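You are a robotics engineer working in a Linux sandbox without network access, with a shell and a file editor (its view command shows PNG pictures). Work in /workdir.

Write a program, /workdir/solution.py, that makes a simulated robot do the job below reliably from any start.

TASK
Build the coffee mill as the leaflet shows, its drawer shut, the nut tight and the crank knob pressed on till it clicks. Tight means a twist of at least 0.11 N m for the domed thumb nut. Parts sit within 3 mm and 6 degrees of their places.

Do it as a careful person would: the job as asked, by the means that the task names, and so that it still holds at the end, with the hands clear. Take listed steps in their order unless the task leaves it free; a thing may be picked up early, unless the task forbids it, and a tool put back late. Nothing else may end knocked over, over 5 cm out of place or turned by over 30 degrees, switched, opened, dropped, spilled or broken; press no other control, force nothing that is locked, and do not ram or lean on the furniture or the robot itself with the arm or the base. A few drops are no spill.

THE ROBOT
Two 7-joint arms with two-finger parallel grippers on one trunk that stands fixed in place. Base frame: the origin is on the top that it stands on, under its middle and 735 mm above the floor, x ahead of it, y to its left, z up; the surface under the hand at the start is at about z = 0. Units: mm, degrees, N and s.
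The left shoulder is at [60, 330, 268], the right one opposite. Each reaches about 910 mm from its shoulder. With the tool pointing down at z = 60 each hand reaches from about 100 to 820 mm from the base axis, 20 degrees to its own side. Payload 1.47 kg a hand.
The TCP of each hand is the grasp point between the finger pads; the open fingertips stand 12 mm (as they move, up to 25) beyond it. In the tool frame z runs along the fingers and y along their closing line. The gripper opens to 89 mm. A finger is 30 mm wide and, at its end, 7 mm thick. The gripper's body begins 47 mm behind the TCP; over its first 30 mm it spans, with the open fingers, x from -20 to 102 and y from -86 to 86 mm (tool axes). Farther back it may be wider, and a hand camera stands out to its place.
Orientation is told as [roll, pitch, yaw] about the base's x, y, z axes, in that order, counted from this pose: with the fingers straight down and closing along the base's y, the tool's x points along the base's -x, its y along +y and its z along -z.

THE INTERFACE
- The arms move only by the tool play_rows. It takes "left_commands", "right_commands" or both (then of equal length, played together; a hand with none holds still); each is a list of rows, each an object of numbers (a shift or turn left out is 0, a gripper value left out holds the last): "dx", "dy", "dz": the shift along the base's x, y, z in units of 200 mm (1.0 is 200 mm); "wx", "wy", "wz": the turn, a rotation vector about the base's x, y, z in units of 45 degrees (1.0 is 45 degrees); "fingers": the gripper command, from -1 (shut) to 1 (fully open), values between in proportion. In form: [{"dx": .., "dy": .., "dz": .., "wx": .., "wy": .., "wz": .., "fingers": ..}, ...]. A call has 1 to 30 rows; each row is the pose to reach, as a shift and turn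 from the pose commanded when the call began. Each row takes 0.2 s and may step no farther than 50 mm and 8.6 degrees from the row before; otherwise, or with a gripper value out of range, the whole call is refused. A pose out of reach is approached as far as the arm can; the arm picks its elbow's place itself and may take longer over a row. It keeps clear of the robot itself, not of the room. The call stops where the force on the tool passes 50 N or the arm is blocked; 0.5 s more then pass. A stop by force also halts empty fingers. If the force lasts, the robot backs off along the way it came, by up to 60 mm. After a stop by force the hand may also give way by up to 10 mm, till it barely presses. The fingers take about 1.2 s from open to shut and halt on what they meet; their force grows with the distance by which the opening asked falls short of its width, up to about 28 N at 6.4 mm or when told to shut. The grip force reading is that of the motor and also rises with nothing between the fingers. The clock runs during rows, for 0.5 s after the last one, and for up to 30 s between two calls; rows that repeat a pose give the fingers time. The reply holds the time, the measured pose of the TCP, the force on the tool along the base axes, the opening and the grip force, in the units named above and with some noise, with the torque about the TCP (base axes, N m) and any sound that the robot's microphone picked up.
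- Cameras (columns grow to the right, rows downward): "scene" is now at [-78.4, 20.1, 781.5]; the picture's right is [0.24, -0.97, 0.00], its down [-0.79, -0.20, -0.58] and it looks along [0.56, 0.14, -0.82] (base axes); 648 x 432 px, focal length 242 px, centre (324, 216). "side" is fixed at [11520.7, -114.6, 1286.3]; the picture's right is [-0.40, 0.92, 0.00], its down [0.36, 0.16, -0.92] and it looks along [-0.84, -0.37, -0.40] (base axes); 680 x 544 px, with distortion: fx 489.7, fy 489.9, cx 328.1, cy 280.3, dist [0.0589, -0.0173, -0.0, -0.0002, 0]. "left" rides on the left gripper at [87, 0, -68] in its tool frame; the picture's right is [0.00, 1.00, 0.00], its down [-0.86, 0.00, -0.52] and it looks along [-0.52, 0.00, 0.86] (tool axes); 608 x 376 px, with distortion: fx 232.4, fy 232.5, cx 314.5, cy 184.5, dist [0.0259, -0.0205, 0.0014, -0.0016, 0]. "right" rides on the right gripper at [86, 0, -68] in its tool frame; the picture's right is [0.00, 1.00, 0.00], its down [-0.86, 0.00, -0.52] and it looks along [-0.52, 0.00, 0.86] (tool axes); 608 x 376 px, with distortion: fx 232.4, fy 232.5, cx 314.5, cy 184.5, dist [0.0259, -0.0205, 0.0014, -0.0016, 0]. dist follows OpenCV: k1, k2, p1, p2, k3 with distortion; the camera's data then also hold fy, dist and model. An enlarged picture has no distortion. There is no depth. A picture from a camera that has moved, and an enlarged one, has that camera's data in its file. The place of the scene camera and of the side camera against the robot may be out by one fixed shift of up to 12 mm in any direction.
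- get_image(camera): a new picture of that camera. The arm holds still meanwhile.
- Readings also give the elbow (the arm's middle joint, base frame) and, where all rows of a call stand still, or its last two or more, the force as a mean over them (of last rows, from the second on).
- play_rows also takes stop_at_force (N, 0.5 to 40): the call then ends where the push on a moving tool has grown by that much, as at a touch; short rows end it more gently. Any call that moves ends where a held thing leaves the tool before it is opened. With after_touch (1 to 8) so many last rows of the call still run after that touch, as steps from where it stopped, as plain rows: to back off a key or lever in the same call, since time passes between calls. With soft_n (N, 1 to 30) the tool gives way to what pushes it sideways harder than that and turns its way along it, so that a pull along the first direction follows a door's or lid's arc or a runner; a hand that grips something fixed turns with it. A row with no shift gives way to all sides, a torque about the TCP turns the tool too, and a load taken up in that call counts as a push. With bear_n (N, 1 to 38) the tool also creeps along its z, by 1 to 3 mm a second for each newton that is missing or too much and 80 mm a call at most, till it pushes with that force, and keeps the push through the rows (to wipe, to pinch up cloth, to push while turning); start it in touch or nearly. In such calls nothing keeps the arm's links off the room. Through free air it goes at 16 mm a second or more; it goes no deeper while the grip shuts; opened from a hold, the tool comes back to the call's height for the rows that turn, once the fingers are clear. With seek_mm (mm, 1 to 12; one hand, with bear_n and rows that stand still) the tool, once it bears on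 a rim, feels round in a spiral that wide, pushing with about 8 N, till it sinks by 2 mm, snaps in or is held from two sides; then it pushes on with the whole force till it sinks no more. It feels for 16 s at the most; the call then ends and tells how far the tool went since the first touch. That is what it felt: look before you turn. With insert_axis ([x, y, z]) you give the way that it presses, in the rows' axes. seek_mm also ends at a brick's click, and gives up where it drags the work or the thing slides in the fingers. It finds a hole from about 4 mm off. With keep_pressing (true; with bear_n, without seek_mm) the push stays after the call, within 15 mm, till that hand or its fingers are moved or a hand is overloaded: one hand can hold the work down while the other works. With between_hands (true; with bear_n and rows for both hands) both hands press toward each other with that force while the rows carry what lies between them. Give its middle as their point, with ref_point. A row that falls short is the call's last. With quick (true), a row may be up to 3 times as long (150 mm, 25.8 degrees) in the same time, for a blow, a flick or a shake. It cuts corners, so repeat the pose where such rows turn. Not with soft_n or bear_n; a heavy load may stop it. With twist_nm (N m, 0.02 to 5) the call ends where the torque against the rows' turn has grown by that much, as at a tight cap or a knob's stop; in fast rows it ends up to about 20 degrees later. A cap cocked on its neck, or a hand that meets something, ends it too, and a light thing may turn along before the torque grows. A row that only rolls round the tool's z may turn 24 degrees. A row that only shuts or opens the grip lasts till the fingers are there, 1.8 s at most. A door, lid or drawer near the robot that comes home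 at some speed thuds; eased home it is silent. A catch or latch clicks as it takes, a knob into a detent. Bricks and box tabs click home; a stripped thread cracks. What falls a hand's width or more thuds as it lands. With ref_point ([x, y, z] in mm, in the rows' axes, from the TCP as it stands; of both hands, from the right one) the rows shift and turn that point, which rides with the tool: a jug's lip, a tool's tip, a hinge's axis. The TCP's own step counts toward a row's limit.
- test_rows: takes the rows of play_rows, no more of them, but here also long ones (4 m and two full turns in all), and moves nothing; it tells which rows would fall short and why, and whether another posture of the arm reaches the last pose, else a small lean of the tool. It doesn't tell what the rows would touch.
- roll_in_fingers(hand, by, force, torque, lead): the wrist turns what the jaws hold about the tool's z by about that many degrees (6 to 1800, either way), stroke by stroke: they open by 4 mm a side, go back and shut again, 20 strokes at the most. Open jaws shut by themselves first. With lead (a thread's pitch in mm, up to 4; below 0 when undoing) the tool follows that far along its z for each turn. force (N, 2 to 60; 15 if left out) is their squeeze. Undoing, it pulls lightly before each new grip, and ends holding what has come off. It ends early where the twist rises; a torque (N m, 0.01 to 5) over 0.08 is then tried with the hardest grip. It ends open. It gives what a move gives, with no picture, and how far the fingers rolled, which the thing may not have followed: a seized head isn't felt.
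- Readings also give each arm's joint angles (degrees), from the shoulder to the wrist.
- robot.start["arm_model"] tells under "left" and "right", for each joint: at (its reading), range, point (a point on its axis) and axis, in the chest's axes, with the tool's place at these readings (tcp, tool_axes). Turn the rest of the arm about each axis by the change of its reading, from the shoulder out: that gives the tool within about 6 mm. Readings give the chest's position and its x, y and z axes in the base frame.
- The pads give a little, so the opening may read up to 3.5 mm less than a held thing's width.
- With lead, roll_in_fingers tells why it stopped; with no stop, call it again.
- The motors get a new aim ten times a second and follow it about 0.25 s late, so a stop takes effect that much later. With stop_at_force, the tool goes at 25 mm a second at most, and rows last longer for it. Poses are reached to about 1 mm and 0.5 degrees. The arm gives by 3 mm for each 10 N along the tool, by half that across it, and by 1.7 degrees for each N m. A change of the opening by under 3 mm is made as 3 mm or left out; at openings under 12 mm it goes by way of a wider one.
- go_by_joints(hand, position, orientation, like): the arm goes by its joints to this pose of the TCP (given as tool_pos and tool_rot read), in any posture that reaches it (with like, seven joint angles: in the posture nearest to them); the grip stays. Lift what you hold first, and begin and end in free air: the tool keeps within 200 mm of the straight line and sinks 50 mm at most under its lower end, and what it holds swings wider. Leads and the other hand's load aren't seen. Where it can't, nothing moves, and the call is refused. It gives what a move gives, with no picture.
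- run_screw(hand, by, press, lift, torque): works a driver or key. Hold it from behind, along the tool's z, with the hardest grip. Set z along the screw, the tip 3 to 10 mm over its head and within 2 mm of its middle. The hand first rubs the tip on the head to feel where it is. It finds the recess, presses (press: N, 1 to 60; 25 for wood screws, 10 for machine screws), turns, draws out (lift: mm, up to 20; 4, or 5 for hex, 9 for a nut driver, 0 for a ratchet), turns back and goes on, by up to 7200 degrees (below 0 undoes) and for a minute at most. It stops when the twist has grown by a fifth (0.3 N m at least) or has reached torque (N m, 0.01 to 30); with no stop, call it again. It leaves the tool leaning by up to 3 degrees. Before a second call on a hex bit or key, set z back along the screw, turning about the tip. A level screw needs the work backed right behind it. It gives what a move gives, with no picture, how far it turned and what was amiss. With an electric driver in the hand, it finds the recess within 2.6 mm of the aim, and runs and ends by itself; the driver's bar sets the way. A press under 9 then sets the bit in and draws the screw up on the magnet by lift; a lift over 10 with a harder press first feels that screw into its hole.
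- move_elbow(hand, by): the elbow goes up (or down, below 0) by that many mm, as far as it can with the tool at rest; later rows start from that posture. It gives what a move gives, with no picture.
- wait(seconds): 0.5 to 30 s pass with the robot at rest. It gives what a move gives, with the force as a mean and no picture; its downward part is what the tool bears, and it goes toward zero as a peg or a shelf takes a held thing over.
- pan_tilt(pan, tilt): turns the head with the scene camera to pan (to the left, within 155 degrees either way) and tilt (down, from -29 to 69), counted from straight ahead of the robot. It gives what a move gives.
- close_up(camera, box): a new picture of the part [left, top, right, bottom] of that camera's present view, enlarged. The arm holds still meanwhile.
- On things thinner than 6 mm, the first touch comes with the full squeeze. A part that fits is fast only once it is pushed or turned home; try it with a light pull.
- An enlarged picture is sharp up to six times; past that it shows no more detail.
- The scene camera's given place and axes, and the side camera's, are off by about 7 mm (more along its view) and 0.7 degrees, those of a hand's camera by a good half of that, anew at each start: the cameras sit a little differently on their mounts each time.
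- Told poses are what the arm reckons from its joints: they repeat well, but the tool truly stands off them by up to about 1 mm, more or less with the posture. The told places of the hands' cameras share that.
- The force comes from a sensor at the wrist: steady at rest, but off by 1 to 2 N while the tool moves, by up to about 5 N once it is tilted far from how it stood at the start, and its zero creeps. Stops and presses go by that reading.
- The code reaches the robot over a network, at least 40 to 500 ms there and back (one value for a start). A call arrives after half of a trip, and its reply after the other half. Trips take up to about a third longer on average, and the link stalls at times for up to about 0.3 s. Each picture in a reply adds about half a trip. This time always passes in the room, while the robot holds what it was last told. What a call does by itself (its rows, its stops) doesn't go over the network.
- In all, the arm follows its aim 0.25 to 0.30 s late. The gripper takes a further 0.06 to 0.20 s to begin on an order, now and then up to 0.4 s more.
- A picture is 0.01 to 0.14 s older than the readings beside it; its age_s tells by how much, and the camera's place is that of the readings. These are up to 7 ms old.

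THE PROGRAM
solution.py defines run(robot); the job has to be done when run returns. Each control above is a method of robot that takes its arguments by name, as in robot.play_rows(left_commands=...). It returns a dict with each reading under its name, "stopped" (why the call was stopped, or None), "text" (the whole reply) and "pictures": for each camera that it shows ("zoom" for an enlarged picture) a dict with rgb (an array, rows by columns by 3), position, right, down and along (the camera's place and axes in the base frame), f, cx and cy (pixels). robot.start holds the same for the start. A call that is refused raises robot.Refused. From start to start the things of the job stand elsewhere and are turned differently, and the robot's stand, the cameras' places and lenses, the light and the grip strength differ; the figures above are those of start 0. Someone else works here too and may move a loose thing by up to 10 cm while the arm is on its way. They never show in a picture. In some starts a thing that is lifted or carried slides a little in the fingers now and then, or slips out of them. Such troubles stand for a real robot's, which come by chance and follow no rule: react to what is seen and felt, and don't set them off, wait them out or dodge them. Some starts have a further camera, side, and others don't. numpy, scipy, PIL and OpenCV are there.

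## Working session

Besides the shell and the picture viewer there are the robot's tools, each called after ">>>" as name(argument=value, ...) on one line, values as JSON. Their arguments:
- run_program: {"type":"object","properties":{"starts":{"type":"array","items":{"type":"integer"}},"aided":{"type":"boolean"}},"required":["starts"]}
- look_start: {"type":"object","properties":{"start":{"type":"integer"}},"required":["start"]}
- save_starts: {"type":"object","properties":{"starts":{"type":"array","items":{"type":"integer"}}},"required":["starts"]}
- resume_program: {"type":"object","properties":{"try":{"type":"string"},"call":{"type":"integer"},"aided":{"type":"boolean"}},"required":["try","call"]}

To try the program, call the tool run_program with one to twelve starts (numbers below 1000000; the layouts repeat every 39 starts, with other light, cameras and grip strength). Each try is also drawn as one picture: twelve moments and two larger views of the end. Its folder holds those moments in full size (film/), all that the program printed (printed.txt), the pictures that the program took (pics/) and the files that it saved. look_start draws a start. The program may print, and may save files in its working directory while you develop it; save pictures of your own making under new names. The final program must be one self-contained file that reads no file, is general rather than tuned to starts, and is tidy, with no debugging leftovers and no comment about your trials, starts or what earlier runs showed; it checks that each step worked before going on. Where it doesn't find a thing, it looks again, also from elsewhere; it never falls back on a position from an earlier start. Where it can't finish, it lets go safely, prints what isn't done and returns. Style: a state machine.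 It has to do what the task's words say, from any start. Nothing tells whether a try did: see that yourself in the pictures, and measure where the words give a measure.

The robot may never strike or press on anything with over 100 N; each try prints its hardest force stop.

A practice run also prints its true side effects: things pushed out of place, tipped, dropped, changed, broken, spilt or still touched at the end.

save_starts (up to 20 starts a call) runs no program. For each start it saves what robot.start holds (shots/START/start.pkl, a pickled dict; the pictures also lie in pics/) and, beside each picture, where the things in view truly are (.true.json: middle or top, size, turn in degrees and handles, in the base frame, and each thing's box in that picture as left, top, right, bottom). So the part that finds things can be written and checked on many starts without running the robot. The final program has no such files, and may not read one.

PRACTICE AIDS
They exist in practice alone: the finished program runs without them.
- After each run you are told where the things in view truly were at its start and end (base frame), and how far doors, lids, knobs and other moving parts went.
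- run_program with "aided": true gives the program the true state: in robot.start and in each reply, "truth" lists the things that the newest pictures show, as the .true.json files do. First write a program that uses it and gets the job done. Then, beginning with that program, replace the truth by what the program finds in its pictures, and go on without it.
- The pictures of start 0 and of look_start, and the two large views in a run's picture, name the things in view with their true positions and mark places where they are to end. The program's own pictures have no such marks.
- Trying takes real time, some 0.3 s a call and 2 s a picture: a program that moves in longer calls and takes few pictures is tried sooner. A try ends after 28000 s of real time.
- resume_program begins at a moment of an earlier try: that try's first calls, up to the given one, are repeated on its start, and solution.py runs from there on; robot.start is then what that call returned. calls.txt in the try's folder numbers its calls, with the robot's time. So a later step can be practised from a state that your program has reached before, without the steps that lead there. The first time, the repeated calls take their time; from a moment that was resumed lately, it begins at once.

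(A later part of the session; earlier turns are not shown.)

>>> run_program(starts=[0,1,2,5], aided=true)

```text
start 0: the program ran to its end; ended at 393 s after 145 calls; force stops 0; side effects: none; picture: runs/031_start0/film.png
truly, at the start (base frame, mm): grounds drawer middle [578.0, 355.0, 34.0], turned -90.0 degrees; mill spindle middle [715.0, 108.0, 73.0], turned 180.0 degrees; cone burr middle [745.0, 62.0, 22.0], turned -176.0 degrees; ring burr middle [863.0, 302.0, 24.0], turned -93.0 degrees; bean hopper middle [385.0, 108.0, 31.0], turned 180.0 degrees; copper hopper lid middle [244.0, 122.0, 21.0], turned -94.0 degrees; setting ring middle [183.0, 219.0, 13.0], turned 13.0 degrees; mill crank middle [228.0, 336.0, 22.0], turned 139.0 degrees; domed thumb nut middle [657.0, 290.0, 19.0], turned 46.0 degrees; wooden crank knob middle [484.0, 296.0, 21.0], turned -92.0 degrees; coffee mill leaflet middle [555.0, -63.0, 142.0], turned 180.0 degrees; inlaid mill case middle [555.0, 152.0, 58.0], turned 180.0 degrees; coffee mill board middle [555.0, 108.0, 14.0], turned 180.0 degrees
truly, at the end (base frame, mm): grounds drawer middle [755.0, 229.0, 34.0], turned -90.0 degrees; mill spindle middle [715.0, 108.0, 73.0], turned 180.0 degrees; cone burr middle [745.0, 62.0, 22.0], turned -176.0 degrees; ring burr middle [863.0, 302.0, 24.0], turned -93.0 degrees; bean hopper middle [385.0, 108.0, 31.0], turned 180.0 degrees; copper hopper lid middle [244.0, 122.0, 21.0], turned -94.0 degrees; setting ring middle [183.0, 219.0, 13.0], turned 13.0 degrees; mill crank middle [228.0, 336.0, 22.0], turned 139.0 degrees; domed thumb nut middle [657.0, 290.0, 19.0], turned 46.0 degrees; wooden crank knob middle [308.0, 283.0, 21.0],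 turned 57.0 degrees
Not done: put in the drawer; shut the drawer; set in the spi

start 1: the program ran to its end; ended at 672 s after 353 calls; force stops 0; side effects: none; picture: runs/031_start1/film.png
truly, at the start (base frame, mm): grounds drawer middle [562.0, 282.0, 34.0], turned 106.0 degrees; mill spindle middle [715.0, 108.0, 73.0], turned 180.0 degrees; cone burr middle [857.0, 109.0, 22.0], turned 45.0 degrees; ring burr middle [755.0, 168.0, 24.0], turned -135.0 degrees; bean hopper middle [405.0, 125.0, 31.0], turned 20.0 degrees; copper hopper lid middle [241.0, 97.0, 21.0], turned 117.0 degrees; setting ring middle [244.0, 348.0, 13.0], turned 177.0 degrees; mill crank middle [376.0, 244.0, 26.0], turned 158.0 degrees; domed thumb nut middle [340.0, 361.0, 19.0], turned -2.0 degrees; wooden crank knob middle [274.0, 224.0, 21.0], turned -128.0 degrees; coffee mill leaflet middle [555.0, -63.0, 142.0], turned 180.0 degrees; inlaid mill case middle [555.0, 152.0, 58.0], turned 180.0 degrees; coffee mill board middle [555.0, 108.0, 14.0], turned 180.0 degrees
truly, at the end (base frame, mm): grounds drawer middle [555.0, 171.0, 44.0], turned 180.0 degrees; ring burr middle [556.0, 152.0, 102.0], turned -150.0 degrees; bean hopper middle [556.0, 153.0, 129.0], turned -83.0 degrees; copper hopper lid middle [555.0, 152.0, 157.0], turned 147.0 degrees; setting ring middle [555.0, 152.0, 173.0], turned 9.0 degrees; mill crank middle [517.0, 140.0, 187.0], turned -163.0 degrees; domed thumb nut middle [340.0, 361.0, 19.0], turned -2.0 degrees; wooden crank knob middle [274.0, 224.0, 21.0], turned -128.0 degrees
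Not done: put on the crank; put on the nut; tighten the nut;

start 2: the program ran to its end; ended at 252 s after 141 calls; force stops 8, the hardest at 62 N; side effects: none; picture: runs/031_start2/film.png
truly, at the start (base frame, mm): grounds drawer middle [403.0, -336.0, 34.0], turned -92.0 degrees; mill spindle middle [385.0, -158.0, 73.0], turned 0.0 degrees; cone burr middle [215.0, -195.0, 22.0], turned -124.0 degrees; ring burr middle [285.0, -241.0, 24.0], turned 52.0 degrees; bean hopper middle [693.0, -175.0, 31.0], turned 72.0 degrees; copper hopper lid middle [866.0, -179.0, 21.0], turned -22.0 degrees; setting ring middle [592.0, -400.0, 13.0], turned -11.0 degrees; mill crank middle [898.0, -350.0, 22.0], turned 154.0 degrees; domed thumb nut middle [672.0, -327.0, 19.0], turned -170.0 degrees; wooden crank knob middle [630.0, -297.0, 21.0], turned -76.0 degrees; coffee mill leaflet middle [545.0, 13.0, 142.0], turned 0.0 degrees; inlaid mill case middle [545.0, -202.0, 58.0], turned 0.0 degrees; coffee mill board middle [545.0, -158.0, 14.0], turned 0.0 degrees
truly, at the end (base frame, mm): grounds drawer middle [392.0, -384.0, 43.0], turned 62.0 degrees; mill spindle middle [385.0, -158.0, 73.0], turned 0.0 degrees; cone burr middle [215.0, -195.0, 22.0], turned -124.0 degrees; ring burr middle [285.0, -241.0, 24.0], turned 52.0 degrees; bean hopper middle [693.0, -175.0, 31.0], turned 72.0 degrees; copper hopper lid middle [866.0, -179.0, 21.0], turned -22.0 degrees; setting ring middle [405.0, -239.0, 13.0], turned 65.0 degrees; mill crank middle [898.0, -350.0, 22.0], turned 154.0 degrees; domed thumb nut middle [672.0, -327.0, 19.0], turned -170.0 degrees; wooden crank knob middle [630.0, -297.0, 21.0], turned -76.0 degrees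; inlaid mill case middle [326.0, -349.0, 58.0], turned 63.0 degrees
Not done: put in the drawer; shut the drawer; set in the spi

start 5: the program ran to its end; ended at 290 s after 145 calls; force stops 0; side effects: none; picture: runs/031_start5/film.png
truly, at the start (base frame, mm): grounds drawer middle [545.0, -294.0, 34.0], turned -155.0 degrees; mill spindle middle [385.0, -108.0, 73.0], turned 0.0 degrees; cone burr middle [251.0, -124.0, 22.0], turned 64.0 degrees; ring burr middle [379.0, -277.0, 24.0], turned -106.0 degrees; bean hopper middle [715.0, -108.0, 31.0], turned 0.0 degrees; copper hopper lid middle [876.0, -49.0, 21.0], turned -118.0 degrees; setting ring middle [643.0, -334.0, 13.0], turned 9.0 degrees; mill crank middle [828.0, -212.0, 22.0], turned -149.0 degrees; domed thumb nut middle [639.0, -212.0, 19.0], turned 100.0 degrees; wooden crank knob middle [919.0, -279.0, 21.0], turned -146.0 degrees; coffee mill leaflet middle [545.0, 63.0, 142.0], turned 0.0 degrees; inlaid mill case middle [545.0, -152.0, 58.0], turned 0.0 degrees; coffee mill board middle [545.0, -108.0, 14.0], turned 0.0 degrees
truly, at the end (base frame, mm): grounds drawer middle [546.0, -170.0, 44.0], turned 0.0 degrees; mill spindle middle [545.0, -152.0, 133.0], turned -16.0 degrees; cone burr middle [285.0, -88.0, 22.0], turned 64.0 degrees; ring burr middle [379.0, -277.0, 24.0], turned -106.0 degrees; bean hopper middle [715.0, -108.0, 31.0], turned 0.0 degrees; copper hopper lid middle [876.0, -49.0, 21.0], turned -118.0 degrees; setting ring middle [643.0, -334.0, 13.0], turned 9.0 degrees; mill crank middle [828.0, -212.0, 22.0], turned -149.0 degrees; domed thumb nut middle [639.0, -212.0, 19.0], turned 100.0 degrees; wooden crank knob middle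 [919.0, -279.0, 21.0], turned -146.0 degrees
Not done: put on the cone burr; put on the ring burr; put on
```

```bash
cd /workdir; wc -l src/*.py; cat src/a_base.py src/b_arm.py
```

```text
   93 src/a_base.py
  168 src/b_arm.py
  137 src/c_shapes.py
  137 src/d_kit.py
  148 src/e_plan.py
  228 src/f_vision.py
  160 src/g_grasp.py
  147 src/h_look.py
  515 src/i_job.py
 1733 total
"""Builds the coffee mill of the leaflet with one arm, its hand camera and the head camera."""
import itertools
from collections import Counter
from dataclasses import dataclass
from enum import Enum, auto
from functools import cache, cached_property

import cv2
import numpy as np
from scipy import ndimage, sparse
from scipy.spatial.transform import Rotation

# ---------------------------------------------------------------- poses (4 x 4, mm and degrees)

X, Y, Z = np.eye(3)
TOOL_DOWN = np.diag([-1.0, 1.0, -1.0, 1.0])


class Trouble(Exception):
    """A step did not work; the state machine looks again and decides what to do."""


class Slipped(Trouble):
    """The held part has left the fingers."""


def frame(at=(0, 0, 0), turn=(0, 0, 0)):
    pose = np.eye(4)
    pose[:3, :3] = Rotation.from_rotvec(np.array(turn, float), degrees=True).as_matrix()
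    pose[:3, 3] = at
    return pose


def spun(turn):
    return frame(turn=turn)


def placed(pose, at):
    pose = pose.copy()
    pose[:3, 3] = at
    return pose


def shifted(pose, by):
    return placed(pose, pose[:3, 3] + by)


def inverse(pose):
    return np.linalg.inv(pose)


def carry(pose, points):
    return np.asarray(points, float) @ np.swapaxes(pose[..., :3, :3], -1, -2) + (
        pose[:3, 3] if pose.ndim == 2 else pose[:, None, :3, 3])


def turn_between(start, end):
    return Rotation.from_matrix(end[..., :3, :3] @ np.swapaxes(start[..., :3, :3], -1, -2)).as_rotvec(degrees=True)


def blend(start, end, share):
    turned = spun(share * turn_between(start, end)) @ start
    return placed(turned, start[:3, 3] + share * (end[:3, 3] - start[:3, 3]))


def norm(vectors):
    return np.linalg.norm(vectors, axis=-1)


def unit(vectors):
    return vectors / (norm(vectors)[..., None] + 1e-12)


def heading(vector):
    return np.degrees(np.arctan2(vector[..., 1], vector[..., 0]))


def wrapped(angle, period=360):
    return (angle + period / 2) % period - period / 2


def from_vertical(direction):
    return np.degrees(np.arccos(np.clip(unit(direction)[..., 2], -1, 1)))


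def pointing_down(yaw, tilt=0.0, roll=0.0):
    """Tool axes. A positive tilt lowers the hand camera, a roll lowers one finger."""
    return spun(yaw * Z) @ spun(-tilt * Y) @ spun(roll * X) @ TOOL_DOWN


def line(start, end, step=45.0, turn_step=8.0):
    count = int(max(norm(end[:3, 3] - start[:3, 3]) / step, norm(turn_between(start, end)) / turn_step)) + 1
    return [blend(start, end, (i + 1) / count) for i in range(count)]


# ---------------------------------------------------------------- the arm

FULL_GAP = 89.0
CAMERA_IN_TOOL = np.array([[0, -0.8565, -0.5162, 86.7], [1, 0, 0, 0], [0, -0.5162, 0.8565, -68], [0, 0, 0, 1]])


def finger_reach(gap):
    """How far the fingertips stand beyond the TCP at this opening."""
    return np.sqrt(55 ** 2 - (gap / 2 - 9) ** 2) - 30.04


class Chain:
    """Kinematics of one arm, for many postures at once."""

    def __init__(self, model, chest):
        self.zero = np.array(model['at'])
        self.limits = np.array(model['range']).T
        self.points = np.array(model['point']) + chest
        self.axes = unit(np.array(model['axis']))
        self.tool = frame(np.array(model['tcp']) + chest, Rotation.from_matrix(
            np.array(model['tool_axes']).T).as_rotvec(degrees=True))
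        self.shoulder = self.points[0]

    def forward(self, joints):
        """Tool poses, and a point on and the direction of each joint's axis."""
        moved = np.tile(np.eye(4), (len(joints), 1, 1))
        points, axes = [], []
        for point, axis, angle in zip(self.points, self.axes, np.radians(joints - self.zero).T):
            points.append(moved[:, :3, :3] @ point + moved[:, :3, 3])
            axes.append(moved[:, :3, :3] @ axis)
            cross = np.cross(np.eye(3), axis)
            link = np.tile(np.eye(4), (len(joints), 1, 1))
            link[:, :3, :3] += np.sin(angle)[:, None, None] * cross + (1 - np.cos(angle))[:, None, None] * (cross @ cross)
            link[:, :3, 3] = point - link[:, :3, :3] @ point
            moved = moved @ link
        return moved @ self.tool, np.stack(points, 1), np.stack(axes, 1)

    def solve(self, targets, joints, rounds=30):
        """Joint angles near the given ones, with the elbow's swing kept, and whether they reach the targets."""
        joints = np.array(joints, float)
        for _ in range(rounds):
            tools, points, axes = self.forward(joints)
            miss = np.hstack([targets[:, :3, 3] - tools[:, :3, 3], 3.5 * turn_between(tools, targets)])
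            if np.abs(miss).max() < 0.05:
                break
            rates = np.concatenate([np.cross(axes, tools[:, None, :3, 3] - points), 200 * axes], 2)
            rates[:, 2] = 0
            pull = np.linalg.solve(np.swapaxes(rates, 1, 2) @ rates + 30 * np.eye(6), miss[..., None])
            change = np.degrees(rates @ pull)[..., 0]
            joints += change * np.minimum(1, 25 / (np.abs(change).max(1, keepdims=True) + 1e-9))
            joints[:, :6] = np.clip(joints[:, :6], *self.limits[:, :6])
        return joints, np.abs(miss).max(1) < 0.5

    def upright(self, targets):
        """The postures with the elbow up and the wrist unflipped."""
        joints = np.tile([0.0, 10, 0, 100, 0, 70, 0], (len(targets), 1))
        wrist = targets[:, :3, 3] - 247 * targets[:, :3, 2] - self.shoulder
        joints[:, 0] = heading(wrist) * self.axes[0, 2]
        tools, _, axes = self.forward(joints)
        joints[:, 6] = (turn_between(tools, targets) * axes[:, 6]).sum(1)
        joints, reached = self.solve(targets, joints)
        joints[:, 6] = wrapped(joints[:, 6])
        return joints, reached

    def slack(self, joints):
        """Degrees left to the nearest joint limit or to a stretched elbow or wrist."""
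        to_limit = np.minimum(joints - self.limits[0], self.limits[1] - joints).min(1)
        return np.minimum(to_limit, np.minimum(joints[:, 3] - 22, joints[:, 5] - 10))


class Arm:
    """One arm, moved by absolute poses. `goal` follows the pose that was last commanded. `load` names the part that it
    holds, at `load_pose` in the tool frame and with the opening `load_gap`."""

    def __init__(self, robot, side):
        self.robot, self.side = robot, side
        self.load = self.load_pose = self.load_gap = None
        self.chain = Chain(robot.start['arm_model'][side], np.array(robot.start['chest position']))
        self.read(robot.start)
        self.goal = self.pose

    def read(self, reply):
        angles = Rotation.from_euler('xyz', reply[self.side + '_tool_rot'], degrees=True)
        self.pose = frame(reply[self.side + '_tool_pos'], angles.as_rotvec(degrees=True)) @ TOOL_DOWN
        self.joints = np.array(reply[self.side + '_joint angles'])
        self.force = np.array(reply[self.side + '_force'])
        self.moment = np.array(reply[self.side + '_moment'])
        self.gap = reply[self.side + '_finger_gap']
        self.text = reply['text']

    def call(self, control, **arguments):
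        try:
            reply = getattr(self.robot, control)(**arguments)
        except self.robot.Refused as refusal:
            raise Trouble(f'{control} was refused: {refusal}')
        self.read(reply)
        stopped = reply['stopped'] or ''
        if self.load and ('left the tool' in stopped or self.gap < 0.5 * self.load_gap):
            self.goal = self.pose
            raise Slipped(f'the {self.load} slipped out of the fingers')
        return stopped

    def give_up_goal(self, reason):
        self.goal = self.pose
        raise Trouble(reason)

    def play(self, poses, gap=None, **options):
        """Runs through the poses; tells whether a touch or a twist ended that early."""
        for first in range(0, len(poses), 30):
            batch, rows = poses[first:first + 30], []
            for pose in batch:
                values = np.r_[(pose[:3, 3] - self.goal[:3, 3]) / 200, turn_between(self.goal, pose) / 45]
                rows.append(dict(zip(('dx', 'dy', 'dz', 'wx', 'wy', 'wz'), values.tolist())))
                if gap is not None:
                    rows[-1]['fingers'] = float(np.clip(2 * gap / FULL_GAP - 1, -1, 1))
            stopped = self.call('play_rows', **{self.side + '_commands': rows}, **options)
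            if 'as much as was asked' in stopped:
                way = [pose for ends in zip([self.goal] + batch, batch) for pose in line(*ends, 0.2, 0.2)]
                self.goal = min(way, key=self.distance_to)
                return True
            if 'left the tool' in stopped:
                self.goal = self.pose
                return self.move(poses[-1], gap=gap, **options)
            if stopped:
                self.give_up_goal(stopped)
            self.goal = batch[-1]
            if 'out of reach' in self.text and self.distance_to(self.goal) > 3:
                self.give_up_goal('a pose was out of reach')
        return False

    def distance_to(self, pose):
        return norm(pose[:3, 3] - self.pose[:3, 3]) + norm(turn_between(self.pose, pose))

    def move(self, *targets, step=45.0, **options):
        return self.play([pose for ends in zip((self.goal,) + targets, targets) for pose in line(*ends, step)], **options)

    def feel(self, target, force, step=4.0):
        """Goes toward the target; tells whether something was touched on the way."""
        return self.move(target, step=step, stop_at_force=force)

    def settle(self, target, swing=1.6):
        """Arrives with a fading shake, which frees the joints from their friction."""
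        way = target[:3, 3] - self.chain.shoulder
        across = unit(np.cross(Z, way))
        shake = swing * (across + np.cross(across, Z) + 0.6 * Z)
        poses = [shifted(target, share * shake) for share in (1, -0.8, 0.55, -0.3, 0)]
        self.play(line(self.goal, poses[0]) + poses[1:])

    def grip(self, gap):
        self.play([self.goal], gap)

    def rest(self):
        self.call('wait', seconds=0.5)

    def roll(self, by, **options):
        """Turns what lies between the fingers, stroke by stroke."""
        self.call('roll_in_fingers', hand=self.side, by=by, **options)
        self.goal = self.pose

    def swing(self, target, joints):
        angles = Rotation.from_matrix((spun(0.01 * (X + Y)) @ target @ TOOL_DOWN)[:3, :3]).as_euler('xyz', degrees=True)
        stopped = self.call('go_by_joints', hand=self.side, position=target[:3, 3].tolist(),
                            orientation=angles.tolist(), like=joints.tolist())
        if stopped or self.distance_to(target) > 5:
            self.give_up_goal(stopped or 'a pose was out of reach')
        self.goal = target
```

```bash
cd /workdir; cat src/c_shapes.py src/d_kit.py
```

```text
# ---------------------------------------------------------------- shapes

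def box_distance(points, half):
    beyond = np.abs(points) - half
    return norm(np.maximum(beyond, 0)) + np.minimum(beyond.max(-1), 0)


class Block:
    faces = np.array([[0, 2, 3, 1], [4, 5, 7, 6], [0, 1, 5, 4], [2, 6, 7, 3], [0, 4, 6, 2], [1, 3, 7, 5]])

    def __init__(self, xs, ys, zs, pose=np.eye(4)):
        self.pose = pose @ frame(np.mean([xs, ys, zs], 1))
        self.half = np.ptp([xs, ys, zs], axis=1) / 2
        self.corners = carry(self.pose, self.half * np.array(list(itertools.product((-1, 1), repeat=3)))[:, ::-1])

    def distance(self, points):
        return box_distance(carry(inverse(self.pose), points), self.half)


class Turned:
    """A body of revolution about z; its profile of (radius, height) runs counterclockwise."""

    def __init__(self, profile, pose=np.eye(4), sides=32):
        self.pose, self.profile = pose, np.array(profile, float)
        angles = np.arange(sides) * 2 * np.pi / sides
        self.corners = carry(pose, [(max(r, 1e-3) * np.cos(a), max(r, 1e-3) * np.sin(a), z) for r, z in profile for a in angles])
        grid = np.arange(len(self.corners)).reshape(-1, sides)
        faces = np.stack([grid, np.roll(grid, -1, 1), np.roll(grid, (-1, -1), (0, 1)), np.roll(grid, -1, 0)], -1)
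        self.faces = (faces if profile[0][0] else faces[:-1]).reshape(-1, 4)

    def distance(self, points):
        local = carry(inverse(self.pose), points)
        offset = np.c_[norm(local[:, :2]) + 1e-6, local[:, 2] + 1e-6][:, None] - self.profile
        run = np.roll(self.profile, -1, 0) - self.profile
        share = np.clip((offset * run).sum(2) / (run * run).sum(1), 0, 1)
        level = offset[..., 1] / (run[:, 1] + 1e-12)
        crossings = ((level >= 0) & (level < 1) & (level * run[:, 0] > offset[..., 0])).sum(1)
        return norm(offset - share[..., None] * run).min(1) * np.where(crossings % 2, -1, 1)


class Shape:
    """A union of solids, with samples along its edges and over its skin."""

    def __init__(self, *solids, spacing=2.0):
        self.solids, self.sketches = solids, {}
        self.corners = np.vstack([solid.corners for solid in solids])
        firsts = np.cumsum([0] + [len(solid.corners) for solid in solids])
        faces = np.vstack([solid.faces + first for solid, first in zip(solids, firsts)])
        self.middle = (self.corners.max(0) + self.corners.min(0)) / 2
        self.half = self.corners.max(0) - self.middle
        self.radius = norm(self.corners - self.middle).max()
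        self.triangles = self.corners[np.vstack([faces[:, :3], faces[:, [0, 2, 3]]])]
        quads = self.corners[faces]
        areas = np.cross(quads[:, 2] - quads[:, 0], quads[:, 3] - quads[:, 1]) / 2
        self.sample_edges(faces, unit(areas), spacing)
        chance = np.random.default_rng(0)
        chosen = quads[chance.choice(len(quads), 200, p=norm(areas) / norm(areas).sum())]
        u, v = chance.random((2, 200, 1))
        self.skin = (1 - v) * ((1 - u) * chosen[:, 0] + u * chosen[:, 1]) + v * ((1 - u) * chosen[:, 3] + u * chosen[:, 2])

    def sample_edges(self, faces, normals, spacing):
        owners, samples = {}, []
        for face, normal in zip(faces, normals):
            for ends in zip(face, np.roll(face, -1)):
                owners.setdefault(tuple(sorted(ends)), []).append(normal)
        for (first, last), pair in owners.items():
            run = self.corners[last] - self.corners[first]
            count = int(np.ceil((norm(run) - 0.05) / spacing))
            samples += [(self.corners[first] + (i + 0.5) / count * run, run / count, *pair) for i in range(count)]
        points, runs, left, right = np.array(samples).transpose(1, 0, 2)
        in_corner = self.distance(points + 0.3 * (left + right)) < 0
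        in_seam = np.minimum(self.distance(points + 0.3 * (left - right)), self.distance(points + 0.3 * (right - left))) < 0
        real = in_corner | ~in_seam | ((left * right).sum(1) > 0.1)
        self.points, self.runs, self.left, self.right = points[real], runs[real], left[real], right[real]

    def distance(self, points):
        return np.min([solid.distance(points) for solid in self.solids], 0)

    def hides(self, eye, points):
        """Which of the points lie behind the shape."""
        fans, rays = self.triangles - eye, points - eye
        sides = np.cross(np.roll(fans, -1, 1), np.roll(fans, -2, 1))
        volume = (fans[:, 0] * sides[:, 0]).sum(1)
        facing = volume < -1e-6
        shares = (sides[facing] / volume[facing, None, None]) @ rays.T
        return ((shares.min(1) >= 0) & (shares.sum(1) > 1 + 0.5 / norm(rays))).any(0)

    def outline(self, eye):
        """The samples of the silhouette and of the sharp edges that this eye sees, and the edges' runs there."""
        left, right = (((eye - self.points) * normals).sum(1) > 0 for normals in (self.left, self.right))
        sharp = (self.left * self.right).sum(1) < 0.75
        shown = np.flatnonzero((left != right) | (sharp & left))
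        shown = shown[~self.hides(eye, self.points[shown])]
        return self.points[shown], self.runs[shown]

    def sketch(self, eye):
        """A thinned outline, remembered for about this direction of view."""
        direction = tuple(np.round(6 * unit(eye - self.middle)))
        if direction not in self.sketches:
            points, runs = self.outline(self.middle + 400 * unit(np.array(direction)))
            every = np.linspace(0, len(points) - 1, min(len(points), 70)).astype(int)
            self.sketches[direction] = points[every], runs[every]
        return self.sketches[direction]


FINGER_BALLS = np.array(
    [(x, 3.5, -back, 3.5) for x in (-11.5, -5.75, 0, 5.75, 11.5) for back in (3.5, 10, 18, 27, 35)]
    + [(x, 8, -back, 6) for x in (-2, 2) for back in (17, 27, 38)]
    + [(0, out, -back, 10) for out, back in ((9, 46), (23, 55), (39, 62))])
BODY_BALLS = np.array(
    [(x, y, -61, 14) for x in (-13, 0, 13) for y in (-29, -7, 7, 29)]
    + [(x, side * y, -92, radius) for x, y, radius in ((0, 14, 33), (-44, 12, 24)) for side in (-1, 1)]
    + [(0, 0, -125, 44), (0, 0, -165, 48), (45, 0, -101, 10), (62, 0, -91, 10), (92, 0, -76, 23)])


def hand_balls(poses, gaps):
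    """The centres and radii of balls that fill the gripper and its camera, at each pose and opening."""
    gaps = np.broadcast_to(gaps, len(poses))[:, None, None]
    finger = FINGER_BALLS[:, :3] + gaps / 2 * Y + finger_reach(gaps) * Z
    body = np.broadcast_to(BODY_BALLS[:, :3], (len(poses), len(BODY_BALLS), 3))
    radii = np.r_[FINGER_BALLS[:, 3], FINGER_BALLS[:, 3], BODY_BALLS[:, 3]]
    return carry(poses, np.hstack([finger, finger * (1, -1, 1), body])), radii


def fingertips(gap, grow=0.0):
    """The solids of the two fingertips, as the camera sees them."""
    sizes = ((14.7, 0, 2.1, 2.3), (15.6, 2.1, 7.1, 2.55), (7.3, 7.1, 14.1, 11.4))
    return [Block((-half - grow, half + grow), (gap / 2 + inner - grow / 2, gap / 2 + outer + grow),
                  (finger_reach(gap) - 39, finger_reach(gap) - short + grow), spun(turn * Z))
            for half, inner, outer, short in sizes for turn in (0, 180)]


def gripper_screen(gap):
    body = Block((-20, 20), (-gap / 2 - 50, gap / 2 + 50), (-110, finger_reach(gap) - 50))
    return Shape(*fingertips(gap, 0.8), body, spacing=100)


# ---------------------------------------------------------------- the kit

BOARD_HALF = np.array([384.0, 274.0])
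BOARD_HEIGHT = 9.0
CASE_HEIGHT = 98.0
CRANK_ARM = 78.1
SPINDLE_TIP = np.array([0, 0, 109.0])
PIN_TIP = np.array([CRANK_ARM, 0, 25])
DRAWER_KNOB = np.array([0, -25.6, 25])

ON_BOARD = {'board': np.eye(4), 'easel': frame((0, 75, 0)), 'stand': frame((-160, 0, 0)), 'rests': frame((266.5, -140, 0)),
            'case': frame((0, -45, 0)), 'spindle': frame((-160, 0, 18))}
CASE_TOP = Shape(Block((-60, 60), (-58, 58), (90.4, 98)), Turned([(20.6, 98), (20.62, 98), (20.62, 98.02), (20.6, 98.02)]))
FIXTURES = {
    'table': Shape(Block((0, 1300), (-800, 800), (-50, 0)), spacing=2000),
    'board': Shape(Block((-390, 390), (-280, 280), (-BOARD_HEIGHT, 0)), spacing=2000),
    'easel': Shape(Block((-212, 212), (0, 60), (0, 300), spun(-27 * X)), Block((-212, 212), (60, 195), (0, 200)), spacing=50),
    'stand': Shape(Block((-20, 20), (-20, 20), (0, 18))),
    'rests': Shape(*(Block((x - 4, x + 4), (-20, 20), (0, 8)) for x in (-39, 39))),
    'case': Shape(*CASE_TOP.solids, Block((-61.5, 61.5), (-53, 59.5), (0, 10)), Block((-54, 54), (-52, 52), (56, 90.4)),
                  Block((-54, -30.25), (-52, 52), (10, 56)), Block((30.25, 54), (-52, 52), (10, 56)),
                  Block((-30.25, 30.25), (44, 52), (10, 56))),
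    'other hand': Shape(Block((-70, 115), (-70, 70), (-310, -35)), Block((-16, 16), (-35, 35), (-35, 25)), spacing=2000),
}
GROUND = ('table', 'board')


@dataclass
class Hold:
    """Where the pads may meet a part: y of the pose is their closing line, z their usual way in. The fingertips go
    `depth` beyond that point. A hold that is not firm only serves to move the part about."""
    pose: np.ndarray
    width: float
    depth: float
    cost: float
    is_firm: bool


def hold(at, width, depth, yaw=0.0, roll=0.0, cost=0.0, is_firm=True):
    return Hold(placed(pointing_down(yaw, 0, roll), at), width, depth, cost, is_firm)


@dataclass
class Seat:
    """A part's place in the case's frame. The other figures are distances from there, back along the way in: where it
    arrives, where it first meets its guide, and between which it may be let go. A `centred` part sets the loose
    spindle upright on its way."""
    pose: np.ndarray
    guide: str
    arrive: float
    entry: float
    let_go: tuple = (0.0, 0.0)
    lift_cost: float = 0.25
    centred: bool = False
    is_level: bool = False

    @property
    def back(self):
        return -Y if self.is_level else Z


@dataclass
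class Part:
    """`attitudes` are the turns, from upright, in which it can lie, the usual one first. `glint` is what shows of a
    part that mirrors the felt. `wobble` is how many degrees it may lean toward a pad.
    """
    shape: Shape
    tone: str
    seat: Seat
    holds: list
    attitudes: list
    is_round: bool = True
    glint: Shape = None
    wobble: float = 0.02

    @property
    def looks(self):
        return self.glint or self.shape


def over(axis, *angles):
    return [spun(angle * axis) for angle in angles]


PARTS = {
    'drawer': Part(
        Shape(Block((-29.4, -25.9), (0, 94), (0, 43)), Block((25.9, 29.4), (0, 94), (0, 43)),
              Block((-25.9, 25.9), (0, 3.5), (0, 43)), Block((-25.9, 25.9), (90.5, 94), (0, 43)),
              Block((-25.9, 25.9), (3.5, 90.5), (0, 3.5)), Block((-35.8, 35.8), (-6, 0), (0, 49.5)),
              Turned([(0, 6), (4.2, 6), (4.2, 14), (8.8, 18), (8.8, 25.6), (0, 25.6)], frame((0, 0, 25), 90 * X), 16)),
        'warm', Seat(frame((0, -52, 11.3)), 'case', 115, 94, (48, 69), 0.6, is_level=True),
        [hold((0, y, 34), 59, 8, yaw, cost=cost) for yaw in (90, 270) for y, cost in ((25, 0), (45, 6))],
        over(Y, 0, 90, -90, 180), is_round=False),
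    'spindle': Part(
        Shape(Turned([(0, -16), (4, -16), (4, 0), (11, 0), (11, 3), (5, 3), (5, 91), (0, 91)], sides=24),
              Block((-3.2, 3.2), (-3.2, 3.2), (91, 99)), Turned([(0, 99), (3, 99), (3, 108), (2, 109), (0, 109)], sides=16)),
        'steel', Seat(frame((0, 0, 78)), 'case', 58, 16),
        [hold((0, 0, 78), 10, 9), hold((0, 0, 55), 10, 5, cost=2)], over(Y, 94.4)),
    'cone': Part(
        Shape(Turned([(5.5, 0), (13.5, 0), (9, 25), (5.5, 25)])),
        'dark', Seat(frame((0, 0, 81)), 'spindle', 124, 106, (6, 34), centred=True),
        [hold((0, 0, 18), 21.5, 3.5), hold((0, 0, 11), 23, 4, cost=3)], over(Y, 0, 100.2, 180), wobble=1),
    'ring burr': Part(
        Shape(Turned([(15.5, 0), (20, 0), (20, 29.4), (19.4, 30), (14.2, 30)])),
        'dark', Seat(frame((0, 0, 78)), 'case', 127, 20, (0, 14)),
        [hold((0, 0, 24), 40, 4), hold((0, 0, 15), 40, 5, cost=2)], over(Y, 0, 90, 180)),
    'hopper': Part(
        Shape(Turned([(20.8, 0), (25, 0), (25, 11), (34.4, 18.3), (44.5, 33.5), (45.8, 44), (42.7, 44), (41.3, 34.5),
                      (32, 20.5), (20.8, 12)], sides=48)),
        'warm', Seat(frame((0, 0, 98)), 'case', 110, 10),
        [hold((0, 43, 39), 5.5, 4, yaw, roll) for yaw, roll in ((0, -6), (180, 6))], over(Y, 0, 180), wobble=4),
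    'lid': Part(
        Shape(Turned([(5.6, 0), (41, 0), (41, 5.5), (46.4, 5.5), (46.4, 8.6), (13.1, 14.7), (13.1, 24), (5.6, 24)], sides=48)),
        'warm', Seat(frame((0, 0, 136.5)), 'spindle', 70, 50.5, centred=True),
        [hold((0, 0, 20.5), 26.2, 4)], over(Y, 0, 180, 160)),
    'setting ring': Part(
        Shape(Turned([(5.6, 0), (17, 0), (17, 7.3), (16.1, 8.2), (5.6, 8.2)])),
        'warm', Seat(frame((0, 0, 160.5)), 'spindle', 46, 26.5), [hold((0, 0, 5.5), 34, 3.2)], over(Y, 0, 90)),
    'crank': Part(
        Shape(Block((-11, -3.7), (-11, 11), (0, 8)), Block((3.7, 11), (-11, 11), (0, 8)),
              Block((-3.7, 3.7), (-11, -3.7), (0, 8)), Block((-3.7, 3.7), (3.7, 11), (0, 8)), Block((11, 70), (-5.7, 5.7), (0, 8)),
              Turned([(0, 0), (10, 0), (10, 8), (3.5, 8), (3.5, 25), (0, 25)], frame((CRANK_ARM, 0, 0)), 24)),
        'warm', Seat(frame((0, 0, 169)), 'spindle', 38, 18),
        [hold((x, 0, 5.5), width, 3.2, yaw, cost=cost) for yaw in (0, 180) for x, width, cost in ((0, 22, 0), (34, 11.4, 8))]
        + [hold((CRANK_ARM, 0, 17), 7, 5, yaw, cost=20, is_firm=False) for yaw in range(0, 360, 30)],
        over(X, 0, 30, -30, 90, -90), is_round=False),
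    'nut': Part(
        Shape(Turned([(0, 0), (11.2, 0), (11.2, 12), (9.5, 16), (5.3, 19), (0, 20)])),
        'steel', Seat(frame((0, 0, 183)), 'spindle', 22, 4), [hold((0, 0, 9), 22.4, 5)], over(Y, 0),
        glint=Shape(Turned([(0, 10), (5, 10.8), (8, 12.8), (9.2, 15.5), (8, 18.2), (5, 20.2), (0, 21)]))),
    'knob': Part(
        Shape(Turned([(3.6, 0), (8.65, 0), (8.65, 5.6), (13.1, 19.5), (13.6, 26.2), (10.1, 35), (0.01, 35), (0.01, 18), (3.6, 18)])),
        'red', Seat(frame((CRANK_ARM, 0, 178.5)), 'crank', 32, 15.5), [hold((0, 0, 23), 27, 8)], over(Y, 77.4, 0, 180), wobble=3),
}
SHAPES = {**FIXTURES, **{name: part.shape for name, part in PARTS.items()}}
```

```bash
cd /workdir; cat src/e_plan.py
```

```text
# ---------------------------------------------------------------- free ways

AMPLE_ROOM = 45.0
STAND_OFF = 65.0


def tightness(room, least, penalty):
    return np.where(room > least, np.maximum(10 - room, 0) ** 2 / 8, penalty)


class Bench(dict):
    """The poses of the things that are known to stand on the table, by name."""

    def room(self, centres, radii, names=None):
        """The distance from each set of balls to the nearest of the named things, or of all."""
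        radii = np.broadcast_to(radii, centres.shape[:-1])
        room = np.full(radii.shape, AMPLE_ROOM)
        for name in self.keys() if names is None else self.keys() & set(names):
            shape, local = SHAPES[name], carry(inverse(self[name]), centres)
            near = box_distance(local - shape.middle, shape.half) - radii < room
            room[near] = np.minimum(room[near], shape.distance(local[near]) - radii[near])
        return room.min(-1)

    def sight(self, eyes, point, names=None):
        """How far the lines from the eyes to the point pass from the things."""
        return self.room(eyes[:, None] + np.linspace(0, 0.88, 30)[:, None] * (point - eyes)[:, None], 0.0, names)


def cheapest_way(cost, start, end):
    """The cells of the cheapest way across a grid, after the first; none if it is barred."""
    cell = np.arange(cost.size).reshape(cost.shape)
    pairs = ((cell[:-1], cell[1:], 1.0), (cell[:, :-1], cell[:, 1:], 0.8),
             (cell[:-1, :-1], cell[1:, 1:], 1.3), (cell[:-1, 1:], cell[1:, :-1], 1.3))
    first, second = (np.concatenate([pair[i].ravel() for pair in pairs]) for i in (0, 1))
    lengths = np.concatenate([np.full(pair[0].size, pair[2]) for pair in pairs])
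    graph = sparse.csr_matrix((lengths * (cost.flat[first] + cost.flat[second]), (first, second)), (cost.size,) * 2)
    total, before = sparse.csgraph.dijkstra(graph, False, cell[end], return_predecessors=True)
    way = [cell[start]]
    while np.isfinite(total[way[-1]]) and way[-1] != cell[end]:
        way.append(before[way[-1]])
    return way[1:]


class Hand(Arm):
    """An arm that finds its way among the things."""

    def __init__(self, robot, side, bench):
        super().__init__(robot, side)
        self.bench = bench

    def hand_room(self, poses, gaps, names=None):
        return self.bench.room(*hand_balls(poses, gaps), names)

    def arm_room(self, joints, reached):
        _, points, axes = self.chain.forward(joints)
        elbow, wrist, flange = points[:, 3], points[:, 4], points[:, 6]
        forearm = axes[:, 4] * ((elbow - wrist) * axes[:, 4]).sum(1, keepdims=True)
        centres = [wrist + share * forearm for share in np.linspace(0, 1, 8)] + [elbow, flange, flange + 60 * axes[:, 6]]
        room = self.bench.room(np.stack(centres, 1), 58.0)
        return np.where(reached & (self.chain.slack(joints) > 4), room, -np.inf)

    def strain(self, poses):
        """What it costs the arm to reach each pose; infinite where it cannot."""
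        joints, reached = self.chain.upright(poses)
        room, slack = self.arm_room(joints, reached), self.chain.slack(joints)
        cost = np.maximum(25 - slack, 0) ** 2 / 20 + np.maximum(30 - room, 0) / 3 + np.abs(joints[:, 6]) / 60
        return np.where(room > 5, cost, np.inf)

    def toll(self, joints, reached=True):
        """What passing through each posture costs. A load is kept low, where a slip does least harm."""
        poses = self.chain.forward(joints)[0]
        room = np.minimum(self.hand_room(poses, self.gap), self.arm_room(joints, reached))
        wanted, height = 40, 0
        if self.load:
            room = np.minimum(room, self.bench.room(carry(poses @ self.load_pose, SHAPES[self.load].skin), 3.0))
            wanted, height = 22, poses[:, 2, 3] / 40
        return np.where(room > 0, 1 + height + np.maximum(wanted - room, 0) ** 2 / 4, np.inf)

    def route(self, target):
        """The postures along a free way to the target, found among all heights over the direct swing."""
        (first, last), _ = self.chain.upright(np.array([self.goal, target]))
        fine = self.chain.forward(np.linspace(first, last, 21))[0]
        count = 20 * max(norm(np.diff(fine[:, :2, 3], axis=0)).max() / 28, norm(turn_between(fine[:-1], fine[1:])).max() / 7.5)
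        swing = np.linspace(first, last, int(count) + 2)
        ends = self.goal[2, 3], target[2, 3]
        levels = np.union1d(np.arange(min(ends), max(*ends, 440) + 1, 20), ends)
        poses = np.repeat(self.chain.forward(swing)[0], len(levels), 0)
        poses[:, 2, 3] = np.tile(levels, len(swing))
        joints, reached = self.chain.solve(poses, np.repeat(swing, len(levels), 0))
        toll = self.toll(joints, reached).reshape(len(swing), -1)
        start, end = (0, np.searchsorted(levels, ends[0])), (-1, np.searchsorted(levels, ends[1]))
        toll[start] = toll[end] = 1
        return joints[cheapest_way(toll, start, end)]

    def follow(self, way, target):
        """Goes along the way in as few joint moves as are no worse than it."""
        tolls = self.toll(way)
        while len(way):
            for count in range(len(way), 0, -1):
                short = self.toll(np.linspace(self.joints, way[count - 1], 2 * count + 1)[2:])
                if count == 1 or short.max() <= 1.3 * tolls[:count].max() + 2 and short.mean() <= 1.15 * tolls[:count].mean() + 1:
                    break
            pose = target if count == len(way) else self.chain.forward(way[count - 1:count])[0][0]
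            if self.distance_to(pose) < 60:
                self.move(pose, step=25)
            else:
                self.swing(pose, way[count - 1])
            way, tolls = way[count:], tolls[count:]

    def travel(self, *choices):
        """Goes to the first of the poses to which there is a free way."""
        for target in choices:
            way = self.route(target)
            if len(way):
                return self.follow(way, target)
        raise Trouble('no free way was found')

    def face(self, point, distance, direction):
        """Goes to where the camera sees the point from that far, looking along the direction as nearly as it can."""
        poses = np.array([pointing_down(yaw, tilt) for yaw in range(0, 360, 15) for tilt in range(-50, 91, 10)])
        in_tool = CAMERA_IN_TOOL[:3, 3] + distance * np.array([-np.sin(0.3), 0, np.cos(0.3)])
        poses[:, :3, 3] = point - poses[:, :3, :3] @ in_tool
        eyes = (poses @ CAMERA_IN_TOOL)[:, :3, 3]
        cost = 60 * norm(unit(point - eyes) - unit(np.array(direction, float))) + 3 * self.strain(poses)
        cost += 3 * np.maximum(12 - self.bench.sight(eyes, point, ['easel']), 0)
        cost[self.hand_room(poses, self.gap) < 25] = np.inf
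        self.travel(*(poses[i] for i in np.argsort(cost)[:8] if np.isfinite(cost[i])))

    def choose(self, poses, gaps, names=None, costs=0.0):
        """The pose that is easiest to reach and keeps the hand clear of the named things, also at the stand-off."""
        costs = costs + self.strain(poses) + self.strain(poses @ frame(-STAND_OFF * Z)) / 2
        for back in (0, STAND_OFF / 2, STAND_OFF):
            costs += tightness(self.hand_room(poses @ frame(-back * Z), gaps, names), 1.0, np.inf)
        if not np.isfinite(costs).any():
            raise Trouble('there is no room for the hand')
        return poses[costs.argmin()]

    def park(self):
        """Goes up and out to its own side, where it hides nothing."""
        outward = np.sign(self.chain.shoulder[1])
        pose = placed(pointing_down(180 + 20 * outward), self.chain.shoulder + (300, 110 * outward, 150))
        if 'case' in self.bench:
            self.travel(pose)
        else:
            self.move(placed(self.goal, np.r_[self.goal[:2, 3], max(self.goal[2, 3], 400)]))
            self.swing(pose, self.chain.upright(pose[None])[0][0])
```

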